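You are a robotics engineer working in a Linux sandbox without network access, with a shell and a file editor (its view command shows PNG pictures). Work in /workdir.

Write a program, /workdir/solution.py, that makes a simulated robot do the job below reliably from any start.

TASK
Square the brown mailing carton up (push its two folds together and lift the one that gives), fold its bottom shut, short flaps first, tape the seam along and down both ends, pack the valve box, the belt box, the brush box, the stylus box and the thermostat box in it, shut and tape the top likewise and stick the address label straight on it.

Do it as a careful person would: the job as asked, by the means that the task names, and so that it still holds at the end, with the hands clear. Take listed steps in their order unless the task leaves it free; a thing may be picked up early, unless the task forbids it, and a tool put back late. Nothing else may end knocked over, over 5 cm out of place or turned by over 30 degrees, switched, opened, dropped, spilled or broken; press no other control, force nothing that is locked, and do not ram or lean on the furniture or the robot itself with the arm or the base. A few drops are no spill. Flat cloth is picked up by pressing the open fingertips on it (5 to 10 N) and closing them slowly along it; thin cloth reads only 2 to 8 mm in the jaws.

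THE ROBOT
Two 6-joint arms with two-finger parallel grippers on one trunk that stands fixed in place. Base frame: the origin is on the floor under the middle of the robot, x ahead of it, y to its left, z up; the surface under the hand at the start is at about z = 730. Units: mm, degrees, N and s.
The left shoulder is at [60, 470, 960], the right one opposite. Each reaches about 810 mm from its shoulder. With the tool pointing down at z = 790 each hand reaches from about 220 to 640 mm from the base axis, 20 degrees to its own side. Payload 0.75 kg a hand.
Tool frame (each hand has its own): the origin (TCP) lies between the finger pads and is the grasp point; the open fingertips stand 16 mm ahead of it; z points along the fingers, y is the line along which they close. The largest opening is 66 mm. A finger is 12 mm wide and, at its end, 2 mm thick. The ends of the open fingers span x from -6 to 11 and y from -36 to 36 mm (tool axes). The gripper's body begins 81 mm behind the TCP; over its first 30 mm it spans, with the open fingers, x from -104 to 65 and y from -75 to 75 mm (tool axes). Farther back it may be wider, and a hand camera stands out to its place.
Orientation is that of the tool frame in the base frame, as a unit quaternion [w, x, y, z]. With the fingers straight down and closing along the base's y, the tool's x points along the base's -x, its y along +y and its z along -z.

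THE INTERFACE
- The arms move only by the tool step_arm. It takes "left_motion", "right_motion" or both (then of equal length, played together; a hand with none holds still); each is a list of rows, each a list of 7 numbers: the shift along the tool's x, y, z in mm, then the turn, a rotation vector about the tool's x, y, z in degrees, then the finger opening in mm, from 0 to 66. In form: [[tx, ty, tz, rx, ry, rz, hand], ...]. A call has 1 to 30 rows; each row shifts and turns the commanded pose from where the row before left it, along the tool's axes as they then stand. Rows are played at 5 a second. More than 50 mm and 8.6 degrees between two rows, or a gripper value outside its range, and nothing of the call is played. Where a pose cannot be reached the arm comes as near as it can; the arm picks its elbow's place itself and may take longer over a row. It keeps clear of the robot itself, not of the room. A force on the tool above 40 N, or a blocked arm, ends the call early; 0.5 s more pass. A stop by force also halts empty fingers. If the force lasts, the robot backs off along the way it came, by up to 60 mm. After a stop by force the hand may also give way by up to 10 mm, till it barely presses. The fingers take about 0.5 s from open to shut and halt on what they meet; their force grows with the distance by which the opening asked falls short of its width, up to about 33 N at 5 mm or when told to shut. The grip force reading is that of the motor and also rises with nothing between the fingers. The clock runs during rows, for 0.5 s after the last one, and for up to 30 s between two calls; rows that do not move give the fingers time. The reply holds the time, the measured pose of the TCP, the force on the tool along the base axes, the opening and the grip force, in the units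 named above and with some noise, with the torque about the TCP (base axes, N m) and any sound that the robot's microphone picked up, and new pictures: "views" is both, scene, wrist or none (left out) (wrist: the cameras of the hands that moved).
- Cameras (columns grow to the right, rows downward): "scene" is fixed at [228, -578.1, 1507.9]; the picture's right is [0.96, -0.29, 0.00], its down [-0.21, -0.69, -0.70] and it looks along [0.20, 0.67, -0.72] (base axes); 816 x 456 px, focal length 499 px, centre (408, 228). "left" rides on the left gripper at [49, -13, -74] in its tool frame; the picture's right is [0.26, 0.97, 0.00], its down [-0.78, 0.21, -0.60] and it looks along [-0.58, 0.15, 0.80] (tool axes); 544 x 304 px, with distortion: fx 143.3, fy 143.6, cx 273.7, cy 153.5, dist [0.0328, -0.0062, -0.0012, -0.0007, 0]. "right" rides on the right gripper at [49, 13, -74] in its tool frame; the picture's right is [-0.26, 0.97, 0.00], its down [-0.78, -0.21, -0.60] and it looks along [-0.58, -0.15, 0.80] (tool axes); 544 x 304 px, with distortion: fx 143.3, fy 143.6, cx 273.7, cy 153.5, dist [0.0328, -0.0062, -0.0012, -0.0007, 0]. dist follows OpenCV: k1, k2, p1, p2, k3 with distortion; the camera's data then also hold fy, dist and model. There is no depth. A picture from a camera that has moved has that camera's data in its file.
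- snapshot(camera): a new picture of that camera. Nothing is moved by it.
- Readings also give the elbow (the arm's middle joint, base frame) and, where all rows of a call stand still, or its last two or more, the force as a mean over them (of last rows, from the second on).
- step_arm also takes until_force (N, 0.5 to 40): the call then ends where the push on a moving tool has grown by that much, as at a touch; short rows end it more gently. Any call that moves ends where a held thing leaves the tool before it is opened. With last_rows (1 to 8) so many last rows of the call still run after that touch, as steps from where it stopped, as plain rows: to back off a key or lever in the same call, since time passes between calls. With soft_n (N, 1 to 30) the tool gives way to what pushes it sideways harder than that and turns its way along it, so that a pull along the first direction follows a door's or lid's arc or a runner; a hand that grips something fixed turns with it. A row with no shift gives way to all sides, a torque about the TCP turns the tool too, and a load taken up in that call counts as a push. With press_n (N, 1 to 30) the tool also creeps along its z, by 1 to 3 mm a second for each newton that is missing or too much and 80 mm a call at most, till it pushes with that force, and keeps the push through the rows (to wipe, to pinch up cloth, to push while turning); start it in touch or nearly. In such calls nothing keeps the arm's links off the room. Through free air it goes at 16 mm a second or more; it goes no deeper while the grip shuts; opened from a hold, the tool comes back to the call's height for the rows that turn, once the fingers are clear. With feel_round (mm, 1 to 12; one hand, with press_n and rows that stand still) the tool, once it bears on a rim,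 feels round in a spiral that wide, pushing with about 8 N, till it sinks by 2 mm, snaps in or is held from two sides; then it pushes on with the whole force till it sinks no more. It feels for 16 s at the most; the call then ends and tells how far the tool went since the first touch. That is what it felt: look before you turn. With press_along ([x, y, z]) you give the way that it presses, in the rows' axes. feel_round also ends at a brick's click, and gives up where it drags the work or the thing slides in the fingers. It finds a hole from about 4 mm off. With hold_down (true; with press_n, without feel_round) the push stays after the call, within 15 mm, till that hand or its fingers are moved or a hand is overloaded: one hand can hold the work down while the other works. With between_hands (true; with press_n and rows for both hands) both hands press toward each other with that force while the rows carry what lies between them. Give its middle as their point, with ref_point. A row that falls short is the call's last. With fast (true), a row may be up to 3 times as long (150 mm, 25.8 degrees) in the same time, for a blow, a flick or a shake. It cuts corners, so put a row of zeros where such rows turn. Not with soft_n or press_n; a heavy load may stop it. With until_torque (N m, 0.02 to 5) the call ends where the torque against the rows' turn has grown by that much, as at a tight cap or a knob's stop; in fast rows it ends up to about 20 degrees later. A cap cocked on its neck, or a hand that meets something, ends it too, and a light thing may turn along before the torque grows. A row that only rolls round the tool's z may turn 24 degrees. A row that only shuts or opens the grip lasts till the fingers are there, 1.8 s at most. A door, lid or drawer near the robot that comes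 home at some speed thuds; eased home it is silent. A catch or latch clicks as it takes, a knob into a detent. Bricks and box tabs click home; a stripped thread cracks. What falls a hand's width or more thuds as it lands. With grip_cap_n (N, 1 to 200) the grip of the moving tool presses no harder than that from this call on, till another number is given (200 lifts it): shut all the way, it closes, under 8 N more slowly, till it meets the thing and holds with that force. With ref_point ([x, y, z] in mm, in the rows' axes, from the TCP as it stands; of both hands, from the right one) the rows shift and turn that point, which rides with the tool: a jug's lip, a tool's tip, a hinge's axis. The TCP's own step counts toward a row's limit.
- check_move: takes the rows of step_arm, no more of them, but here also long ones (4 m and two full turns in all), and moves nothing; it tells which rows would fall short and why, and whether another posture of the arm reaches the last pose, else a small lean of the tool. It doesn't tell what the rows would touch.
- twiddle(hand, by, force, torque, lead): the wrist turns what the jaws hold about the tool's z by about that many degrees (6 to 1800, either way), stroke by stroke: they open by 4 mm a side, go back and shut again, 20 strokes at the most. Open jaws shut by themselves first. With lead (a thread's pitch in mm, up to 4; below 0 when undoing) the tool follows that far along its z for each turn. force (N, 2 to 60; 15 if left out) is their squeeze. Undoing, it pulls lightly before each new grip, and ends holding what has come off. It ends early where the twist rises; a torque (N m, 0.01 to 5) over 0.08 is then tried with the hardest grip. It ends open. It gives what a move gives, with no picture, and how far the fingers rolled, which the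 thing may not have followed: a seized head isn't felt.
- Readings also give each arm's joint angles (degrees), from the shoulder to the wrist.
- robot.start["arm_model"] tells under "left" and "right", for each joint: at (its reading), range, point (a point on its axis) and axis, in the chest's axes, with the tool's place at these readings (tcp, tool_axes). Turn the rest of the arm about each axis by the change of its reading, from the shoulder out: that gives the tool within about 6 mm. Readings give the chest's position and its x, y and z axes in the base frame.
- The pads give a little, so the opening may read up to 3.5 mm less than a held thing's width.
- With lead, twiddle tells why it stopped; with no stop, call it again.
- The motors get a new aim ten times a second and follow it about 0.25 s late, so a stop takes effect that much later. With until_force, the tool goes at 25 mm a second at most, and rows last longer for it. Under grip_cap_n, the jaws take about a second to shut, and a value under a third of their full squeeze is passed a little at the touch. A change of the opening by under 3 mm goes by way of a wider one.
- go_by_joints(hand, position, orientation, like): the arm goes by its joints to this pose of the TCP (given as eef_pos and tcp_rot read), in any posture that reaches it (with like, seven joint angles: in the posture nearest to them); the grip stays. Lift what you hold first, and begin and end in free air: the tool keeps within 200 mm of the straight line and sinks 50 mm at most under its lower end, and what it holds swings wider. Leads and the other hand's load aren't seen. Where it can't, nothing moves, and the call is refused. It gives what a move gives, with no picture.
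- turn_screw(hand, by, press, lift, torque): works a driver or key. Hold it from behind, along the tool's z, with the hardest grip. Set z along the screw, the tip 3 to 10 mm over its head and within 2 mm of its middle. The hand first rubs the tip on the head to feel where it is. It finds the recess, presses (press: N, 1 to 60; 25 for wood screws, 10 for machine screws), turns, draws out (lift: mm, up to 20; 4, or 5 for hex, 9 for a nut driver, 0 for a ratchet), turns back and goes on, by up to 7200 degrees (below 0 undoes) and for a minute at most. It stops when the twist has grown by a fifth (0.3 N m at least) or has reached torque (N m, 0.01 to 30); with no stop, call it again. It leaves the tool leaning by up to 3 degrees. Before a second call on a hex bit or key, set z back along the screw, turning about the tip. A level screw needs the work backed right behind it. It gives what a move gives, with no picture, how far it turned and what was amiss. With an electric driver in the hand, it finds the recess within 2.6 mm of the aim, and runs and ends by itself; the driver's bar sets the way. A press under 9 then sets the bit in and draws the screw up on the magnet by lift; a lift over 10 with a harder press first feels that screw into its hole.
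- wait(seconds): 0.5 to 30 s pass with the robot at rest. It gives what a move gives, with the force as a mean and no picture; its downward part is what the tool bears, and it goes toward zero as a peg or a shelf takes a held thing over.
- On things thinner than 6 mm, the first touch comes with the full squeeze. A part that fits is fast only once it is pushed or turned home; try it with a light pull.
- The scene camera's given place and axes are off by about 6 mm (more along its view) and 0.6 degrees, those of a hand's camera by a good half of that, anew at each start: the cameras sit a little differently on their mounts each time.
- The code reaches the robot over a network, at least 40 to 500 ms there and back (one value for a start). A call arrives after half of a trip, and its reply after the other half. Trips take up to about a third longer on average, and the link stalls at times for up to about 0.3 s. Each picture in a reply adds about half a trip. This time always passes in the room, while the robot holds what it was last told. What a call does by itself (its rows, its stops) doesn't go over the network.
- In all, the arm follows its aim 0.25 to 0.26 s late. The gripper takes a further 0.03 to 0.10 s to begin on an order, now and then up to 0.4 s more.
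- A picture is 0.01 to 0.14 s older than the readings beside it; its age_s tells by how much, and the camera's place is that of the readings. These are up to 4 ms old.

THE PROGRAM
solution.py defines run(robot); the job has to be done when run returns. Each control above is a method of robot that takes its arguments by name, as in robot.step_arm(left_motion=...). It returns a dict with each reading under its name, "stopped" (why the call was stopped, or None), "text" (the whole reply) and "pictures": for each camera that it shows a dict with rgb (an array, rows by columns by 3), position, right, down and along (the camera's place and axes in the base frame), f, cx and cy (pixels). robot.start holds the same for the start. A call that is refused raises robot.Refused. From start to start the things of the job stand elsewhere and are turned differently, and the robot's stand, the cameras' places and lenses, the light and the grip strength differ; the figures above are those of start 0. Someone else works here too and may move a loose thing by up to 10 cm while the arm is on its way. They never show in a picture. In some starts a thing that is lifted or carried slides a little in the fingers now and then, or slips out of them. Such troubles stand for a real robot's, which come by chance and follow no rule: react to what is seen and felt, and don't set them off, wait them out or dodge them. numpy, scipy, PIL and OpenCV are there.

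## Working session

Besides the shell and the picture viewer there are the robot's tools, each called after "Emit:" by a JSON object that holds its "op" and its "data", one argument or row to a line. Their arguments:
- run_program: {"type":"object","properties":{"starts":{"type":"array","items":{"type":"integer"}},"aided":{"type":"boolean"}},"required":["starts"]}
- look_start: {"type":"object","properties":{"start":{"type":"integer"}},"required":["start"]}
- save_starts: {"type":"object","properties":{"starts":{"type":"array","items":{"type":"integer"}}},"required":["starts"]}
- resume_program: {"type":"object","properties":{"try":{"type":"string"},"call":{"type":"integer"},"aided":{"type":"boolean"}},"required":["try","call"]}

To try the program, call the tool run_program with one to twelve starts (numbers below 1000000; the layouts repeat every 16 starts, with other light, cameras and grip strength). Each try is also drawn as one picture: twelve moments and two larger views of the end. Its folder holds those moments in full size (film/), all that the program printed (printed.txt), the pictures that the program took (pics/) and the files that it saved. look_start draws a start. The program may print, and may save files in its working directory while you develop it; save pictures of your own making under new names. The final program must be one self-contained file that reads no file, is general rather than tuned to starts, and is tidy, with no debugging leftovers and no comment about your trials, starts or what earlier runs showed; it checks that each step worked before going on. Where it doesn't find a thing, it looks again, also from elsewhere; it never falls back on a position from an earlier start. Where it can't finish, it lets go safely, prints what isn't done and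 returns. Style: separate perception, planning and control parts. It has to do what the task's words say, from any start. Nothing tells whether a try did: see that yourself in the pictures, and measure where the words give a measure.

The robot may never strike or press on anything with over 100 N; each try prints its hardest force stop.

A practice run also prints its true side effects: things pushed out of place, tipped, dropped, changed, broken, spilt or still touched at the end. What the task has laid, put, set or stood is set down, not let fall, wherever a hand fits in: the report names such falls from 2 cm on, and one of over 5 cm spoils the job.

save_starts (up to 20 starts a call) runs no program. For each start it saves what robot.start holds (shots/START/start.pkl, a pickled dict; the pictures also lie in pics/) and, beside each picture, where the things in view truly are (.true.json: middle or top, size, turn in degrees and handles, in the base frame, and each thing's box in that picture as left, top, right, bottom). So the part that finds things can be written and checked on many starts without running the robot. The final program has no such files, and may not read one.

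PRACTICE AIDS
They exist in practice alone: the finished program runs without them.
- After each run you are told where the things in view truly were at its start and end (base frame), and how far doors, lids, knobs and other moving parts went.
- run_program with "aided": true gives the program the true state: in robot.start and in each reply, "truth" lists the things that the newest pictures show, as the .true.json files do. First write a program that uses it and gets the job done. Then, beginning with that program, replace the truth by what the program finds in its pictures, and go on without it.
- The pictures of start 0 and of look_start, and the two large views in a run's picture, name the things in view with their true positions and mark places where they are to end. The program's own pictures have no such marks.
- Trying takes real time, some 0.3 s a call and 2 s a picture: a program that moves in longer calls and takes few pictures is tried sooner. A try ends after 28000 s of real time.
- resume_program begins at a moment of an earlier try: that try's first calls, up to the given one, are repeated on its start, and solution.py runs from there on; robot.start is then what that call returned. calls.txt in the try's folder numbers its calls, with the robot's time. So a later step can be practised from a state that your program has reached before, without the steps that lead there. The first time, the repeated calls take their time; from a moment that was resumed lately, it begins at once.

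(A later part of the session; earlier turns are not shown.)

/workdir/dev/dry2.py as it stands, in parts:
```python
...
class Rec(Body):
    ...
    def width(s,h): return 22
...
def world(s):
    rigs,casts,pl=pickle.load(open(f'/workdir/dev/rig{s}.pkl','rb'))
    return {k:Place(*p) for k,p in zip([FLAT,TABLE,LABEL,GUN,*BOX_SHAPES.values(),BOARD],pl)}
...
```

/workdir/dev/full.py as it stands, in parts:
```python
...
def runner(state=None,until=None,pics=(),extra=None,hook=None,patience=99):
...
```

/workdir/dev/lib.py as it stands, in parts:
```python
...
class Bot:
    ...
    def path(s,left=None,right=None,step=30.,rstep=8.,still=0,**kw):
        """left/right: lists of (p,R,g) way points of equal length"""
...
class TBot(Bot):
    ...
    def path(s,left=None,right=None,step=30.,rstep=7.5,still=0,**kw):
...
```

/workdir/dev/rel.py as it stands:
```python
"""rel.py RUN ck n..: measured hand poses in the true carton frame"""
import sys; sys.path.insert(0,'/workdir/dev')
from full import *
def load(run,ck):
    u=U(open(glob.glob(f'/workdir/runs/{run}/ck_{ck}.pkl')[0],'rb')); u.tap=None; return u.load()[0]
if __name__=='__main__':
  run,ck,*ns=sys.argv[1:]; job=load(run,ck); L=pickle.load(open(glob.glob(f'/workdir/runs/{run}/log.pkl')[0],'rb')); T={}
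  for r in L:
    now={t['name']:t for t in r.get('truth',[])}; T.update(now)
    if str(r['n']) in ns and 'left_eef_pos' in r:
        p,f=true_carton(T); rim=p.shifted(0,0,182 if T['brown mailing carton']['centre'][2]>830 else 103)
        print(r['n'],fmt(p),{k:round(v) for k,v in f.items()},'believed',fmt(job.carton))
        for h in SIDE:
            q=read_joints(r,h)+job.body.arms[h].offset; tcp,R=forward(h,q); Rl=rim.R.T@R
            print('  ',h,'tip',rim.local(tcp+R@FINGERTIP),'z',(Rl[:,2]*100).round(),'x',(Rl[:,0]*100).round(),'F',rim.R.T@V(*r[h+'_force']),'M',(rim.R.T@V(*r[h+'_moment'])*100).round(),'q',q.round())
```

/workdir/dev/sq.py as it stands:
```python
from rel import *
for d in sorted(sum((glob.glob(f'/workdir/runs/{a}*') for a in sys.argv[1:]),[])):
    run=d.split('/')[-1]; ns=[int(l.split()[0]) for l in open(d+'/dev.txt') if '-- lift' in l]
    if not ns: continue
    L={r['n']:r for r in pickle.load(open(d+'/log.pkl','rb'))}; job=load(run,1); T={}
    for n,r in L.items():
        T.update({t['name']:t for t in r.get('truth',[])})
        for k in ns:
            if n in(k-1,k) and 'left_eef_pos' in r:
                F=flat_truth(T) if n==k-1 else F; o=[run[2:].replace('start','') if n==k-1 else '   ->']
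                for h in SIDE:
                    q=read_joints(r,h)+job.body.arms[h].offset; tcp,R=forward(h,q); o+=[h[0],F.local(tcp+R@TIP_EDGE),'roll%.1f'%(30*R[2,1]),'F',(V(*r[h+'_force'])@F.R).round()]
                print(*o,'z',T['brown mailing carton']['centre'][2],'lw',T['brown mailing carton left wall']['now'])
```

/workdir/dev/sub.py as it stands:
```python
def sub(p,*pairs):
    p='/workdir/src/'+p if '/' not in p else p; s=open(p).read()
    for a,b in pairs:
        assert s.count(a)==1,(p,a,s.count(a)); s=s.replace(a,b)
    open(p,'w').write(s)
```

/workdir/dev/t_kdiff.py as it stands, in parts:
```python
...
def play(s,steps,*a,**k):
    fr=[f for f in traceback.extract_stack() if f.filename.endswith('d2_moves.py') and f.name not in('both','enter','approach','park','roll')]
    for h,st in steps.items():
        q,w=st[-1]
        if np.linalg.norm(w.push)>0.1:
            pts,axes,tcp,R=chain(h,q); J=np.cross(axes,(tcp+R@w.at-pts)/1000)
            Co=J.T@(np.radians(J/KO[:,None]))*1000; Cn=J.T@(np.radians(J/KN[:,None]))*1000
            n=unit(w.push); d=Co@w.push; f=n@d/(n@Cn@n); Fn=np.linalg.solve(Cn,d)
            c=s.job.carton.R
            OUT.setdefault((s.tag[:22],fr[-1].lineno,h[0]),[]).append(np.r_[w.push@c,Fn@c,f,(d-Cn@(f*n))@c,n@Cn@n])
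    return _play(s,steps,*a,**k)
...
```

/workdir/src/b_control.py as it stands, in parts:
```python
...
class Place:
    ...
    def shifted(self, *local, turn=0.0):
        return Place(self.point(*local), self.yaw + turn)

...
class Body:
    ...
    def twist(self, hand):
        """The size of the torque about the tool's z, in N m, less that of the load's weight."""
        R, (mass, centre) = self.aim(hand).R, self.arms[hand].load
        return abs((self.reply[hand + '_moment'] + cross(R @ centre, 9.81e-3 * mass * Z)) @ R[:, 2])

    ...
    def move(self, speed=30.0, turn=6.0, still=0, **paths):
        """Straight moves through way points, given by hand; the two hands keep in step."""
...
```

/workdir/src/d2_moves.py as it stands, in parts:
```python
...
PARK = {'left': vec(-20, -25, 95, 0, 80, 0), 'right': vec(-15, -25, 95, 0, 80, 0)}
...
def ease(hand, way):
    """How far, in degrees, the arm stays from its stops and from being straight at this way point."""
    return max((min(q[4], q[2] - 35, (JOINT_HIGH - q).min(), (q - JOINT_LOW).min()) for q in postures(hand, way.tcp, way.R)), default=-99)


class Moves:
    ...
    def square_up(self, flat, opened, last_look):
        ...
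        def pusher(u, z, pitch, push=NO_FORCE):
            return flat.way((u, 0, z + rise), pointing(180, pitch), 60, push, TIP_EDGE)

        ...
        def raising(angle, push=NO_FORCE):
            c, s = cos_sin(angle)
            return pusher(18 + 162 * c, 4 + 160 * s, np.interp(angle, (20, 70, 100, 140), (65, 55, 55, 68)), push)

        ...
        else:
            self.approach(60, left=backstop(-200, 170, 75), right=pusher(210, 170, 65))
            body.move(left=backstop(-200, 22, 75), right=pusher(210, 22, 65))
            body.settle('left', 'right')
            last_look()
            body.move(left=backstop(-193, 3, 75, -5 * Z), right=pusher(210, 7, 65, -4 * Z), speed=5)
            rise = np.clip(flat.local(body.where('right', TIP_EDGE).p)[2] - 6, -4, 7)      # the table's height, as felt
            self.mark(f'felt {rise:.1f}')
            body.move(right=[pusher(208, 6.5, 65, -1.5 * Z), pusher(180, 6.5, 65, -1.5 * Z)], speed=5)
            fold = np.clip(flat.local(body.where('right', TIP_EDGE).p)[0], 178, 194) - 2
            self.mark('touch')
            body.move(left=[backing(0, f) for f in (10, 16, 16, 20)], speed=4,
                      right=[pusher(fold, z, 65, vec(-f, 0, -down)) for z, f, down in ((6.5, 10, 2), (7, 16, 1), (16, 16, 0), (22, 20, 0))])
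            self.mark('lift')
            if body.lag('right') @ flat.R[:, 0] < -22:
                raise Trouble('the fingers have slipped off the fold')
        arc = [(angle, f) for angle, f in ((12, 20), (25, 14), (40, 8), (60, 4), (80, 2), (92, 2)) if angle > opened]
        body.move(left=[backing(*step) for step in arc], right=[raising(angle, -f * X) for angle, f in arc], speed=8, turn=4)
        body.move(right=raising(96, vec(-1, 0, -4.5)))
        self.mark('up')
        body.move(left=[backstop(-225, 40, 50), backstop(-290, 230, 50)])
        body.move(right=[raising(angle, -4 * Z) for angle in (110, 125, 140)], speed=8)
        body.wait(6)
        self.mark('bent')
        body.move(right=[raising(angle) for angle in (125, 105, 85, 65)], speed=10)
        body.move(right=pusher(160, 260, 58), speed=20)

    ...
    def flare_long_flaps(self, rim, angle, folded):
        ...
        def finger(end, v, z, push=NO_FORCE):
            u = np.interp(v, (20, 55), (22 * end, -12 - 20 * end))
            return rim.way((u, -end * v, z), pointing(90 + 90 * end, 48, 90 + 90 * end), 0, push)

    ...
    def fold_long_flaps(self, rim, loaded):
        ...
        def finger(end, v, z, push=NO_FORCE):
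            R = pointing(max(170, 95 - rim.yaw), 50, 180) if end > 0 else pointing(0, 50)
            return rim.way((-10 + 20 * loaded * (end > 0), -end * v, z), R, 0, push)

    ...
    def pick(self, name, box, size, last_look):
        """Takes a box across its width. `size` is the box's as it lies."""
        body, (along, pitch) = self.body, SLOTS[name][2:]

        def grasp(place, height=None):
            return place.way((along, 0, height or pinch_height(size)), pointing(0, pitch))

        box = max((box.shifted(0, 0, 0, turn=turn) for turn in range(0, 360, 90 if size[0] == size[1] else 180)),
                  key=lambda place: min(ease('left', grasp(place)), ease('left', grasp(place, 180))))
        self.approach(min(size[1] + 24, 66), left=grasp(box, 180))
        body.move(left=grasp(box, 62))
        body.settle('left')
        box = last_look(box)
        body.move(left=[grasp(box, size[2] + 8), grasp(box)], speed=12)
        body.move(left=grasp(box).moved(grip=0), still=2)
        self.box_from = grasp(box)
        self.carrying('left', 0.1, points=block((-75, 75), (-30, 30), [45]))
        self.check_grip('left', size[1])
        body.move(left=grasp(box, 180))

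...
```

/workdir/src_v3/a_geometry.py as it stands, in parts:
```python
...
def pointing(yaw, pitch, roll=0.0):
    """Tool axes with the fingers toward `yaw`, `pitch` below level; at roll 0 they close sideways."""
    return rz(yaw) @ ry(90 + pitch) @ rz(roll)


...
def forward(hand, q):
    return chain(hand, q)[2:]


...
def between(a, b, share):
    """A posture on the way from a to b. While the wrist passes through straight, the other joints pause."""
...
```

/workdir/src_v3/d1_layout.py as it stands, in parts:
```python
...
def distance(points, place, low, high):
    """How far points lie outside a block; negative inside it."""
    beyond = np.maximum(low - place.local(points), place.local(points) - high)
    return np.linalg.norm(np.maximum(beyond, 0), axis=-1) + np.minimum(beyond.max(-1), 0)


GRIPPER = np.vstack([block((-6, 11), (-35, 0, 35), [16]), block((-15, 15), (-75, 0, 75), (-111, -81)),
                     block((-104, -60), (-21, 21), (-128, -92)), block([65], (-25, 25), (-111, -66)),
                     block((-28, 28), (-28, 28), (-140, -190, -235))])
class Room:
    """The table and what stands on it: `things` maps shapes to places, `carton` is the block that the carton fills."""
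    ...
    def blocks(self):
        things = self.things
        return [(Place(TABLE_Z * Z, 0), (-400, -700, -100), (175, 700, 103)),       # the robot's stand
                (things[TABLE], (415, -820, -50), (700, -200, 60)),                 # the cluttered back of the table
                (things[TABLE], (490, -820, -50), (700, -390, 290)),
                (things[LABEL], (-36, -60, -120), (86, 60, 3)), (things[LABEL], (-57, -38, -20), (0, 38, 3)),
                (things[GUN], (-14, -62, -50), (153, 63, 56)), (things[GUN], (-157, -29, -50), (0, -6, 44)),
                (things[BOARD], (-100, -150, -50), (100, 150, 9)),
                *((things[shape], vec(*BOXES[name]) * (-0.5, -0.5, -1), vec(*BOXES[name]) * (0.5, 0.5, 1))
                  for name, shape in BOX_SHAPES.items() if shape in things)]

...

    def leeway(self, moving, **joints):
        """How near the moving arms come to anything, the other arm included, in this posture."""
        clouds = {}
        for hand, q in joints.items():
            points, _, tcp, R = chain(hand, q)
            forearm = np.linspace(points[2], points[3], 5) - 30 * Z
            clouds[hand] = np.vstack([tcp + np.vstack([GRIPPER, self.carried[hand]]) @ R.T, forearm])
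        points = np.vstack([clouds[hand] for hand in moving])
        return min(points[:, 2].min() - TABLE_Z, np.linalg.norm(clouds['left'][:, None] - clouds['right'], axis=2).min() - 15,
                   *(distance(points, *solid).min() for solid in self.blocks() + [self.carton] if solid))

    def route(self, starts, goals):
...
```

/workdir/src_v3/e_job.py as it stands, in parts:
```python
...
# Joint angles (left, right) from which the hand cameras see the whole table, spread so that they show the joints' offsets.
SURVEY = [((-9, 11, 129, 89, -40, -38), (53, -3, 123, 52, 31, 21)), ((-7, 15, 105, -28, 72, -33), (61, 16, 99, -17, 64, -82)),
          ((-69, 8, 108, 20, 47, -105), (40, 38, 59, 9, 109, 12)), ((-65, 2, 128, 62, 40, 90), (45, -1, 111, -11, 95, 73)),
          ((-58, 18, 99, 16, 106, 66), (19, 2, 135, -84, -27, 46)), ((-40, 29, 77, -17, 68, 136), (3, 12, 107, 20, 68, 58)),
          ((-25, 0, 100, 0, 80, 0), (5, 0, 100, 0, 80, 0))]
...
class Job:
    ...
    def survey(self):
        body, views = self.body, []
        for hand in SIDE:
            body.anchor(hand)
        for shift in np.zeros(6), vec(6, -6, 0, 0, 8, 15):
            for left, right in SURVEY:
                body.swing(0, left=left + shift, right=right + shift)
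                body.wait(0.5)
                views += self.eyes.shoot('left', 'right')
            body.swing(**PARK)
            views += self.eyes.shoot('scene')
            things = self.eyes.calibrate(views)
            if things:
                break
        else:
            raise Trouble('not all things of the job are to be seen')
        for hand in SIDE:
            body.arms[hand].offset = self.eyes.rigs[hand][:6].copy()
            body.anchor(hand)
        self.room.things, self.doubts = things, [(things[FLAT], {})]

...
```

View /workdir/runs/067_start18/film.png

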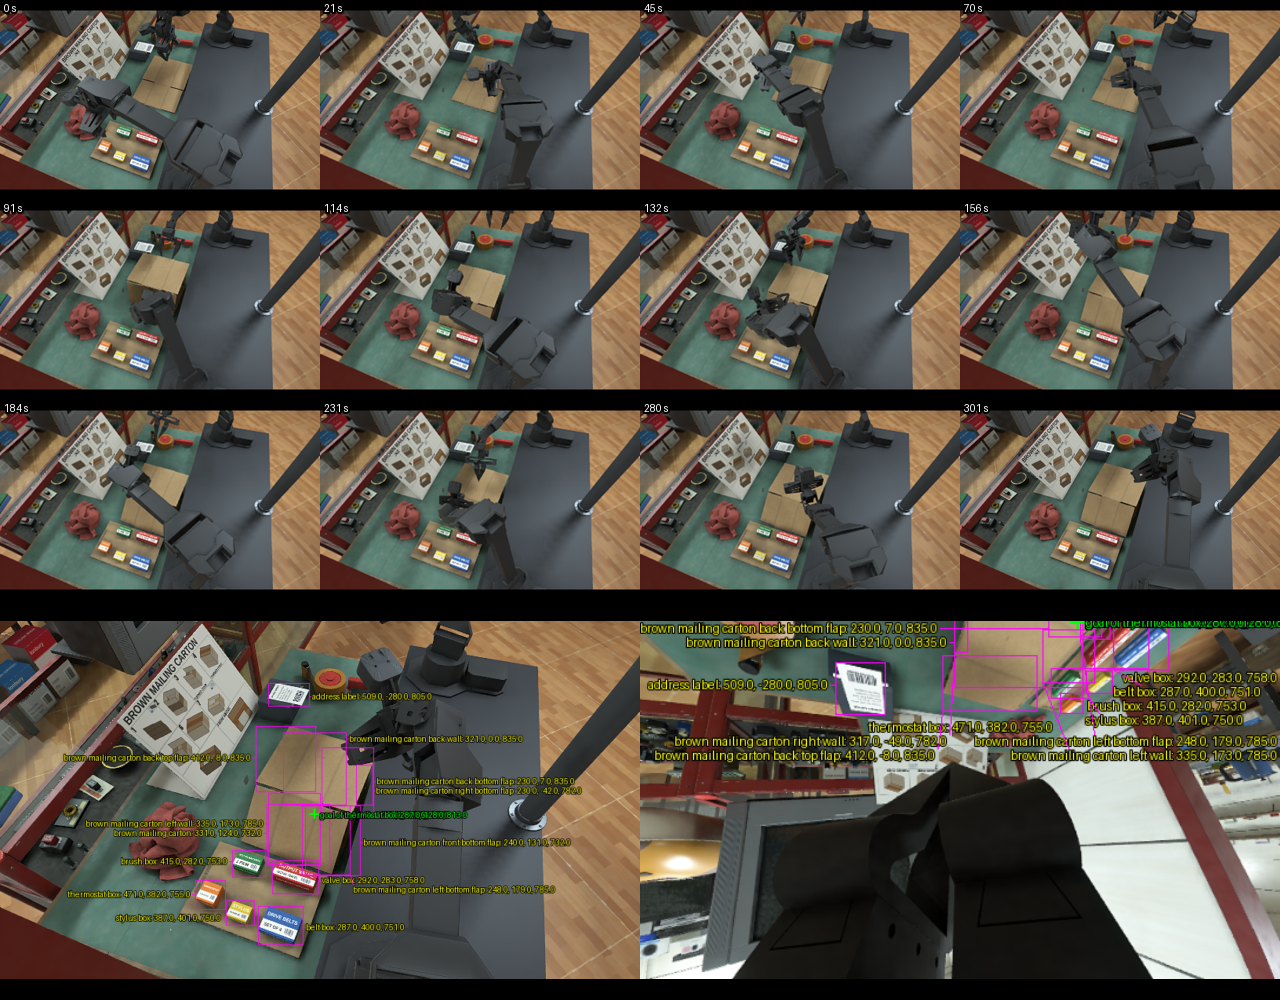

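```bash
cd /workdir/dev; cat ../runs/067_start18/dev.txt | cut -c1-200; sed -n 1,16p ../runs/065_start18/dev.txt | cut -c1-200; cat > ../solution.py <<'E'
import sys; sys.path.insert(0,'/workdir/dev')
from full import *
run=runner(until=2,patience=0)
E
```

```text
STEP 6 tape the bottom call 118 t=263
  131 carton NOT FOUND true (326,62,-95.0) 51
  131 carton NOT FOUND true (326,62,-95.0) 51
  135 carton NOT FOUND true (326,62,-95.0) 51
  135 carton NOT FOUND true (326,62,-95.0) 51
  139 carton NOT FOUND true (326,62,-95.0) 51
  139 carton NOT FOUND true (326,62,-95.0) 51
Trouble with "tape the bottom": the carton is not to be seen as it should be
   at ['tape:182', 'bring:154', 'see_carton:82'] call 139
   bB=0 fB=0 lB=0 rB=0 bT=0 bW=141 lW=39 rW=39
STOPPED 140
STEP 0 find the things call 0 t=0
STEP 1 square the carton up call 35 t=67
  39 see FLAT (315,-96,-93.4) 0.93 208 guess (316,-95,-93.5) true (322,-96,-93.0)
  45 see FLAT (315,-98,-92.8) 0.93 132 guess (315,-96,-93.4) true (322,-96,-93.0)
  46 -- felt 0.6 l dp [-1.  5.  1.] F [-6. 12. 14.] 60.6 r dp [-2. -1. -0.] F [-4. -2.  6.] 59.8
  47 -- touch l dp [-1.  5.  1.] F [-6. 11. 13.] 60.8 r dp [ 2. -0.  1.] F [-3. -4.  3.] 59.9
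  48 -- lift l dp [3. 5. 1.] F [-4. 16. 12.] 59.9 r dp [2. 7. 5.] F [  2. -15.  -3.] 59.9
  51 -- up l dp [5. 6. 3.] F [-2. 12. 16.] 60.9 r dp [ 3. -6.  4.] F [ -9. -17.  14.] 60.0
  54 -- bent l dp [ 2. -0.  1.] F [ 1. -1. -3.] 60.1 r dp [ 4. -1.  4.] F [-3. -8.  7.] 59.8
  60 carton (325,19,-93.3) -2 0.86 179 guess (321,14,-93.4) true (333,16,-93.0) -1
STEP 2 stand it on its top flaps call 60 t=119
  63 -- clasp l dp [ 1.  2. -1.] F [-3. 11.  3.] 60.1 r dp [0. 1. 0.] F [ -2. -11.   6.] 60.0
  64 -- rolled l dp [-2. -1.  0.] F [-7. 10.  2.] 60.0 r dp [ 3. -1.  1.] F [ -4. -11.   1.] 59.9
  73 carton (347,39,-86.0) 2 8 4 0.95 201 guess (347,39,-86.7) true (355,37,-85.0) 2 0 -0 0 0
STEP 3 spread the long bottom flaps call 73 t=150
  79 -- flared l dp [-10.  -9.   5.] F [-10.   3.   5.] 0.0 r dp [14. -3.  8.] F [6. 3. 5.] 0.3
```

Emit:
{"op": "run_program", "data": {
  "starts": [18],
  "aided": true
}}

```text
start 18: the program ran to its end; ended at 130 s after 60 calls; force stops 0; side effects: none; picture: runs/069_start18/film.png
truly, at the start (base frame, mm): brown mailing carton middle [327.0, -16.0, 732.0], turned -93.0 degrees; valve box middle [292.0, 283.0, 758.0], turned 178.0 degrees; brown mailing carton inside top [283.0, -14.0, 813.0], turned -93.0 degrees; belt box middle [287.0, 400.0, 751.0], turned 178.0 degrees; brush box middle [415.0, 282.0, 753.0], turned 178.0 degrees; stylus box middle [387.0, 400.0, 750.0], turned 178.0 degrees; thermostat box middle [471.0, 382.0, 755.0], turned 178.0 degrees; address label middle [509.0, -280.0, 805.0], turned -90.0 degrees; brown mailing carton left wall middle [329.0, 14.0, 738.0], turned to 2.0 degrees (shut 90.0, open 0.0); brown mailing carton left bottom flap middle [241.0, 18.0, 738.0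], turned to 0.0 degrees (shut 90.0, open 0.0); brown mailing carton front bottom flap middle [236.0, -11.0, 732.0], turned to 0.0 degrees (shut 90.0, open 0.0); brown mailing carton left top flap middle [416.0, 9.0, 738.0], turned to 0.0 degrees (shut 90.0, open 0.0); brown mailing carton back wall middle [318.0, -176.0, 741.0], turned to 178.0 degrees (shut 90.0, open 0.0); brown mailing carton back bottom flap middle [227.0, -171.0, 741.0], turned to 0.0 degrees (shut 90.0, open 0.0); order board middle [373.0, 346.0, 734.0], turned 88.0 degrees; brown mailing carton front top flap middle [418.0, -22.0, 732.0], turned to 0.0 degrees (shut 90.0, open 0.0)
truly, at the end (base frame, mm): brown mailing carton middle [334.0, 9.0, 732.0], turned -93.0 degrees; valve box middle [292.0, 283.0, 758.0], turned 178.0 degrees; belt box middle [287.0, 400.0, 751.0], turned 178.0 degrees; brush box middle [415.0, 282.0, 753.0], turned 178.0 degrees; stylus box middle [387.0, 400.0, 750.0], turned 178.0 degrees; thermostat box middle [471.0, 382.0, 755.0], turned 178.0 degrees; address label middle [509.0, -280.0, 805.0], turned -90.0 degrees; brown mailing carton back bottom flap middle [243.0, 18.0, 895.0], turned to 0.0 degrees (shut 90.0, open 0.0); brown mailing carton left bottom flap middle [252.0, 127.0, 814.0], turned to 0.0 degrees (shut 90.0, open 0.0); brown mailing carton right bottom flap middle [240.0, -96.0, 814.0], turned to -0.0 degrees (shut 90.0, open 0.0); brown mailing carton back wall middle [334.0, 13.0, 895.0], turned to 88.7 degrees (shut 90.0, open 0.0); brown mailing carton right wall middle [328.0, -101.0, 814.0], turned to 91.3 degrees (shut 90.0, open 0.0); brown mailing carton left wall middle [340.0, 123.0, 814.0], turned to 91.3 degrees (shut 90.0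, open 0.0); brown mailing carton back top flap middle [425.0, 8.0, 895.0], turned to 0.0 degrees (shut 90.0, open 0.0); brown mailing carton right top flap middle [415.0, -105.0, 814.0], turned to -0.0 degrees (shut 90.0, open 0.0); brown mailing carton left top flap middle [427.0, 118.0, 814.0], turned to 0.0 degrees (shut 90.0, open 0.0)
truly, parts that move: brown mailing carton left wall turns from 90 (shut) to 0 (open) degrees: 2 at the start, 2 to 135 on the way, 91.3 at the end; brown mailing carton left bottom flap turns from 90 (shut) to 0 (open) degrees: 0 at the start, 0 to 0 on the way, 0 at the end; brown mailing carton front bottom flap turns from 90 (shut) to 0 (open) degrees: 0 at the start, 0 to 0 on the way, 0 at the end; brown mailing carton left top flap turns from 90 (shut) to 0 (open) degrees: 0 at the start, 0 to 0 on the way, 0 at the end; brown mailing carton back wall turns from 90 (shut) to 0 (open) degrees: 178 at the start, 45 to 178 on the way, 88.7 at the end; brown mailing carton back bottom flap turns from 90 (shut) to 0 (open) degrees: 0 at the start, 0 to 0 on the way, 0 at the end; brown mailing carton front top flap turns from 90 (shut) to 0 (open) degrees: 0 at the start, 0 to 0.3 on the way, 0.3 at the end; brown mailing carton back top flap turns from 90 (shut) to 0 (open) degrees: 0 at the start, 0 to 0 on the way, 0 at the end
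```

```bash
cd /workdir/dev; cat ../runs/069_start18/dev.txt | cut -c1-200; python3 - <<'E'
from rel import *
for r in '065_start18','069_start18':
    j=load(r,1); print(r,*j.eyes.rigs.values(),sep='\n')
E
```

```text
STEP 0 find the things call 0 t=0
STEP 1 square the carton up call 35 t=76
  39 see FLAT (315,-95,-93.3) 0.93 219 guess (316,-95,-93.5) true (322,-96,-93.0)
  45 see FLAT (315,-98,-92.7) 0.91 131 guess (315,-95,-93.3) true (322,-96,-93.0)
  46 -- felt 0.8 l dp [-1.  3.  1.] F [-7. 13. 13.] 59.6 r dp [-2. -1. -0.] F [-6. -3. 10.] 59.4
  47 -- touch l dp [-1.  3.  1.] F [-7. 11. 12.] 59.3 r dp [ 1. -0. -1.] F [-2. -4.  4.] 59.9
  48 -- lift l dp [4. 4. 1.] F [ 1. 12. 11.] 60.2 r dp [2. 6. 4.] F [  2. -17.  -3.] 59.9
  51 -- up l dp [6. 4. 3.] F [-0.  9. 10.] 60.6 r dp [ 3. -8.  3.] F [-10. -21.  15.] 60.1
  54 -- bent l dp [-2. -2.  4.] F [ 0. -1. -3.] 60.1 r dp [ 5. -2.  8.] F [-3. -8.  9.] 59.8
  60 carton (326,11,-93.3) 0 0.84 174 guess (321,14,-93.3) true (334,11,-93.0) -1
STOPPED 60
065_start18
[-0.9 -0.1  0.5  2.   0.3  0.7 -0.3 -0.5 -0.   1.9  1.8 -1.4]
[-1.4 -0.1 -0.1  3.8  2.2 -0.5 -0.2 -0.3 -0.  -4.   1.7  1.2]
[ 0.5 -0.2 -0.6  3.3  3.6 10.4]
069_start18
[-0.9 -0.1  0.4  2.   0.3  0.7 -0.3 -0.4 -0.   1.8  1.8 -1.4]
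[-1.4 -0.1 -0.   3.7  2.2 -0.5 -0.2 -0.2 -0.  -4.   1.9  1.2]
[ 0.6 -0.3 -0.7  3.9  3.8 11.1]
```

```bash
cd /workdir/runs; ls -l --time-style=full-iso 069_start18 | awk '{print $7,$9}' | cut -c1-8,19-; echo; for s in 19 21; do ls -l --time-style=full-iso 065_start$s | awk '{print $7,$9}' | cut -c1-8,19- | grep "ck_\(0\|1\|2\|6\|9\|16\|17\).pkl\|solution" | sort; done; nproc; uptime
```

```text
 
00:00:00 calls.txt
13:07:42 ck_0.pkl
13:09:59 ck_1.pkl
13:11:46 dev.txt
13:12:00 film
00:00:00 film.png
13:11:46 log.pkl
13:10:09 o039.jpg
13:10:23 o045.jpg
13:11:46 o060.jpg
13:11:46 pics
13:07:40 printed.txt
13:07:39 solution.py

08:48:02 ck_0.pkl
08:48:02 solution.py
08:49:38 ck_1.pkl
08:52:02 ck_2.pkl
08:55:15 ck_6.pkl
09:00:17 ck_9.pkl
09:04:16 ck_16.pkl
08:47:14 solution.py
08:47:15 ck_0.pkl
08:48:56 ck_1.pkl
08:52:26 ck_2.pkl
08:55:43 ck_6.pkl
09:00:38 ck_9.pkl
09:04:39 ck_16.pkl
09:05:37 ck_17.pkl
2
 13:12:23 up  1:00,  0 users,  load average: 0.01, 0.03, 0.00
```

```bash
cd /workdir/dev; python3 sq.py 065 069 | cut -c1-200; cat dry3.py | head -60
```

```text
from dry2 import *
import exp
RNG=np.random.default_rng(int(os.environ.get('SEED',0))); NOISE=float(os.environ.get('NOISE',0))
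exp.print=print0=lambda *a,**k:None
class FakeEyes:
    def shoot(s,*c): return []
    last=None
    def carton(s,v,form,guess,*a):
        k=tuple(v for n,v in form.items() if n!='skew'); big=k!=s.last and form.get('near',0) not in(0,90); s.last=k
        d=RNG.uniform(-1,1,3)*NOISE*((10,10,12) if big else (4,4,3)); return guess.shifted(d[0],d[1],0,turn=d[2]),form,1
    likeliest=Eyes.likeliest
    def find(s,v,shape,guess,*a): return guess
    def confirm(s,v,shape,place): return place
    def __getattr__(s,k): return lambda *a,**kw: True
class Rec3(Rec):
    carton=property(lambda s:s.job.room.carton and (s.job.room.carton[0],s.job.room.carton[1:]))
    def width(s,h): return 22 if h=='right' else BOXES[s.tag.split()[2]][1]-2 if s.tag.startswith('pack') else 0
def dry(s,upto=99):
    W=world(s); j=Job.__new__(Job); b=Rec3(); b.job=j
    j.body,j.eyes,j.room=b,FakeEyes(),Room(dict(W)); j.moves=Moves(b,j.room); j.carton=W[FLAT]; j.form={}; j.doubts=[]; j.packed=set(); j.see_carton()
    for name,step in j.steps()[1:upto]:
        b.tag=name
        try: step()
        except Trouble as e: print(s,name,'TROUBLE',e,[f'{f.name}:{f.lineno}' for f in traceback.extract_tb(e.__traceback__)[1:-1]])
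    return b,W
def report(b,W,margin=12):
    out={}; things=dict(W)
    for tag,where,swing,rec,carton in b.log:
        if tag.startswith('pack'): things.pop(BOX_SHAPES[tag.split()[2]],None)
        B=Room(things).blocks(); names=['slab','back','leaflet','feeder','label','gun','handle','board']+['box']*5; w={}
        for h,(P,Q,moving) in rec.items():
            if not moving: continue
            P=P.reshape(-1,3)
            for n,(p,lo,hi) in list(zip(names,B))+([('carton',(carton[0],*carton[1]))] if swing and carton else []):
                if (n in('gun','handle') and (where.startswith(('take_gun','put_gun')))) or (n in ('label','feeder') and where.startswith('take_label')) or (n=='board' and where.startswith('pick')): continue
                d=distance(P,p,lo,hi).min()
                if d<margin+6*swing: w[h[0]+':'+n]=d
            if Q[:,2].min()<38: w[h[0]+':q3']=Q[:,2].min()
            if np.abs(Q[:,4]).min()<8 and not swing: w[h[0]+':q5']=np.abs(Q[:,4]).min()
            if np.abs(Q[:,[3,5]]).max()>174: w[h[0]+':lim']=180-np.abs(Q[:,[3,5]]).max()
            if np.abs(np.diff(Q,axis=0)).max()>18: w[h[0]+':step']=-np.abs(np.diff(Q,axis=0)).max()
        gap=min(np.linalg.norm(l[:,None]-r[None],axis=2).min() for l,r in zip(rec['left'][0],rec['right'][0]))
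        if gap<20+10*swing: w['hands']=gap
        for k,d in w.items(): key=(tag.replace(' the','').replace(' ','_')[:14],where.split(':')[0]+'~'*swing,k); out[key]=min(out.get(key,999),d)
    return out
if __name__=='__main__':
    allw={}
    for s in map(int,sys.argv[1:]) if sys.argv[1:] else range(16):
        b,W=dry(s)
        for k,d in report(b,W).items(): allw.setdefault(k,[]).append(f'{s}={d:.0f}')
    print('time',b.t)
    for k,v in allw.items(): print(*k,*v)Traceback (most recent call last):
  File "/workdir/dev/sq.py", line 5, in <module>
    L={r['n']:r for r in pickle.load(open(d+'/log.pkl','rb'))}; job=load(run,1); T={}
                                     ~~~~^^^^^^^^^^^^^^^^^^^
FileNotFoundError: [Errno 2] No such file or directory: '/workdir/runs/065_start18/log.pkl'
```

```bash
cd /workdir/dev; PYTHONPATH=/workdir/dev python3 - <<'E'
from sub import sub
sub('d2_moves.py',
('''            body.move(right=[pusher(208, 6.5, 65, -1.5 * Z), pusher(180, 6.5, 65, -1.5 * Z)], speed=5)
''','''            body.move(right=[pusher(210, 8.5, 65), pusher(198, 8, 65)], speed=5)
            rise -= body.lag('right')[2]
            body.move(right=pusher(181, 8, 65), speed=5)
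'''),
("((6.5, 10, 2), (7, 16, 1), (16, 16, 0), (22, 20, 0))","((8, 10, 1), (8, 16, 0.5), (16, 16, 0), (22, 20, 0))"),
("raising(96, vec(-1, 0, -4.5))","raising(96, vec(-1, 0, -7))"),
("[raising(angle, -4 * Z) for angle in (110, 125, 140)]","[raising(angle, -down * Z) for angle, down in ((110, 7), (125, 5.5), (140, 4))]"),
("pointing(90 + 90 * end, 48, 90 + 90 * end), 0, push)","pointing(90 + 90 * end, 56, 90 + 90 * end), 0, push)"),
('''50, 180) if end > 0 else pointing(0, 50)
            return rim.way((-10 + 20 * loaded * (end > 0), -end * v, z), R, 0, push)''',
'''50, 180) if end > 0 else pointing(0, 55)
            return rim.way((-10 + 20 * loaded if end > 0 else -28, -end * v, z), R, 0, push)'''),
('''        box = max((box.shifted(0, 0, 0, turn=turn) for turn in range(0, 360, 90 if size[0] == size[1] else 180)),
                  key=lambda place: min(ease('left', grasp(place)), ease('left', grasp(place, 180))))
''','''        def merit(place):
            above = grasp(place, 180)
            return min(ease('left', grasp(place)), ease('left', above), self.room.gap(above.tcp + GRIPPER @ above.R.T))

        box = max((box.shifted(0, 0, 0, turn=turn) for turn in range(0, 360, 90 if size[0] == size[1] else 180)), key=merit)
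'''))
sub('d1_layout.py',
("""                (things[LABEL], (-36, -60, -120)""","""                (things[TABLE], (208, 3, -50), (700, 110, 900)),                    # the partition at its left end
                (things[LABEL], (-36, -60, -120)"""),
('''    def leeway(self, moving''','''    def gap(self, points):
        return min(points[:, 2].min() - TABLE_Z, *(distance(points, *solid).min() for solid in self.blocks() + [self.carton] if solid))

    def leeway(self, moving'''),
('''        points = np.vstack([clouds[hand] for hand in moving])
        return min(points[:, 2].min() - TABLE_Z, np.linalg.norm(clouds['left'][:, None] - clouds['right'], axis=2).min() - 15,
                   *(distance(points, *solid).min() for solid in self.blocks() + [self.carton] if solid))
''','''        return min(self.gap(np.vstack([clouds[hand] for hand in moving])),
                   np.linalg.norm(clouds['left'][:, None] - clouds['right'], axis=2).min() - 15)
'''))
sub('/workdir/dev/dry3.py',("'leaflet','feeder'","'leaflet','wall','feeder'"),
("    def width(s,h)","    def twist(s,h): return 2\n    def width(s,h)"),("j.packed=set();","j.packed=set(); j.failures=0;"))
E
grep -n "reply" dry2.py | head; time NOISE=1 python3 dry3.py 2>&1 | cut -c1-220 | tail -40
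python3 - <<'E'
from dry2 import *
for s in range(16):
    W=world(s); r=Room(dict(W)); wall=r.blocks()[3]; qs=[np.array(l,float)+sh for sh in (0,vec(6,-6,0,0,8,15)) for l,_ in SURVEY]; d=[]
    for a,b in zip(qs,qs[1:]+[PARK['left']]):
        for t in np.linspace(0,1,12):
            p,R=forward('left',between(a,b,t)); d.append(distance(p+GRIPPER@R.T,*wall).min())
    print(s,W[TABLE].origin[:2].round(),round(min(d)),np.argmin(d)//12,end='; ')
E
```

```text
10:        s.arms={h:Arm(h) for h in SIDE}; s.sounds=['rip']*9; s.log=[]; s.reply={}; s.t=0; s.tag=''
Traceback (most recent call last):
  File "/workdir/dev/dry3.py", line 50, in <module>
    b,W=dry(s)
        ~~~^^^
  File "/workdir/dev/dry3.py", line 24, in dry
    try: step()
         ~~~~^^
  File "/workdir/src/e_job.py", line 189, in tape
    self.moves.tape(self.rim)
    ~~~~~~~~~~~~~~~^^^^^^^^^^
  File "/workdir/src/d2_moves.py", line 483, in tape
    roll((126, -51, -8, -8), until=pressing(0.9), nudge=(-7, 0))
    ~~~~^^^^^^^^^^^^^^^^^^^^^^^^^^^^^^^^^^^^^^^^^^^^^^^^^^^^^^^^
  File "/workdir/src/d2_moves.py", line 457, in roll
    self.mark(f'{specs[-1]} {u:.0f} {v:.0f} {z - 1.5:.0f} {trim} {body.width("right")} {body.reply.get("heard")} {body.force("right")} {body.twist("right"):.2f} {body.reply["right_gripper_force"]}')
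                                                                                                                                                                  ~~~~~~~~~~^^^^^^^^^^^^^^^^^^^^^^^
KeyError: 'right_gripper_force'
0 [209. 563.] 2 7; 1 [308. 615.] 67 7; 2 [169. 564.] -1 7; 3 [209. 511.] -42 7; 4 [204. 563.] 4 7; 5 [221. 510.] -47 7; 6 [271. 558.] 2 7; 7 [322. 607.] 58 7; 8 [261. 560.] 6 7; 9 [224. 559.] -7 7; 10 [320. 609.] 60 7; 11 [214. 512.] -42 7; 12 [157. 560.] 0 7; 13 [303. 563.] 15 7; 14 [221. 561.] -3 7; 15 [163. 561.] 0 7; 
real	0m5.844s
user	0m5.361s
sys	0m0.419s
```

```bash
cd /workdir/dev; sed -i 's/s.reply={}; s.t=0/s.reply={"right_gripper_force":0}; s.t=0/' dry2.py; PYTHONPATH=/workdir/dev python3 - <<'E'
from sub import sub
sub('e_job.py',("vec(6, -6, 0, 0, 8, 15)","vec(-5, -6, 0, 0, 8, 15)"))
E
python3 - <<'E'
from dry2 import *
for s in (0,3,5,11):
    W=world(s); r=Room(dict(W)); wall=r.blocks()[3]; qs=[np.array(l,float)+sh for sh in (0,vec(-5,-6,0,0,8,15)) for l,_ in SURVEY]; o=[]
    qs=[vec(-15.6,11.7,85,0,84,-15)]+qs[:7]+[PARK['left']]+qs[7:]
    for a,b in zip(qs,qs[1:]+[PARK['left']]):
        d=[]
        for t in np.linspace(0,1,12):
            p,R=forward('left',between(a,b,t)); d.append(distance(p+GRIPPER@R.T,*wall).min())
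        o.append(round(min(d)))
    print(s,W[TABLE].origin[:2].round(),o)
E
time NOISE=1 python3 dry3.py 2>&1 | cut -c1-220 | tail -40
```

```text
0 [209. 563.] [75, 51, 95, 336, 301, 331, 173, 139, 90, 76, 132, 342, 307, 341, 198, 139]
3 [209. 511.] [22, -2, 42, 289, 253, 283, 121, 95, 37, 24, 79, 296, 260, 301, 146, 96]
5 [221. 510.] [16, -7, 37, 290, 254, 286, 119, 98, 35, 19, 74, 298, 262, 303, 146, 102]
11 [214. 512.] [22, -1, 43, 292, 256, 287, 123, 98, 38, 24, 80, 299, 263, 304, 149, 101]
time 925.5999999999989
spread_long_bo flare_long_flaps~ hands 0=24 1=24 2=24 3=24 4=24 5=24 6=24 7=24 8=24 9=24 10=24 11=24 12=24 13=24 14=24 15=24
spread_long_to flare_long_flaps~ hands 0=24 1=24 2=24 3=24 4=24 5=24 6=24 7=24 8=24 9=24 10=24 11=24 12=24 13=24 14=24 15=24
square_carton_ square_up r:handle 1=7 4=7 7=7 10=7
square_carton_ square_up r:gun 2=4
fold_long_top_ fold r:slab 2=9 4=7 12=6 15=9
tape_top carry l:slab 4=12 14=11
stick_label_on carry l:slab 4=1 12=8
pack_valve_box pick~ l:wall 11=13
square_carton_ square_up l:board 15=7
square_carton_ square_up l:box 15=7
real	3m53.418s
user	3m40.718s
sys	0m10.700s
```

```bash
cd /workdir/dev; PYTHONPATH=/workdir/dev python3 - <<'E'
from sub import sub
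sub('e_job.py',("((-9, 11, 129, 89, -40, -38)","((-12, 11, 129, 89, -40, -38)"),("((-7, 15, 105, -28, 72, -33)","((-11, 15, 105, -28, 72, -33)"))
E
cat > ../solution.py <<'E'
import sys; sys.path.insert(0,'/workdir/dev')
from full import *
run=runner(pics=('held','thermostat','c','e'),patience=3)
E
```

```text
(no output)
```

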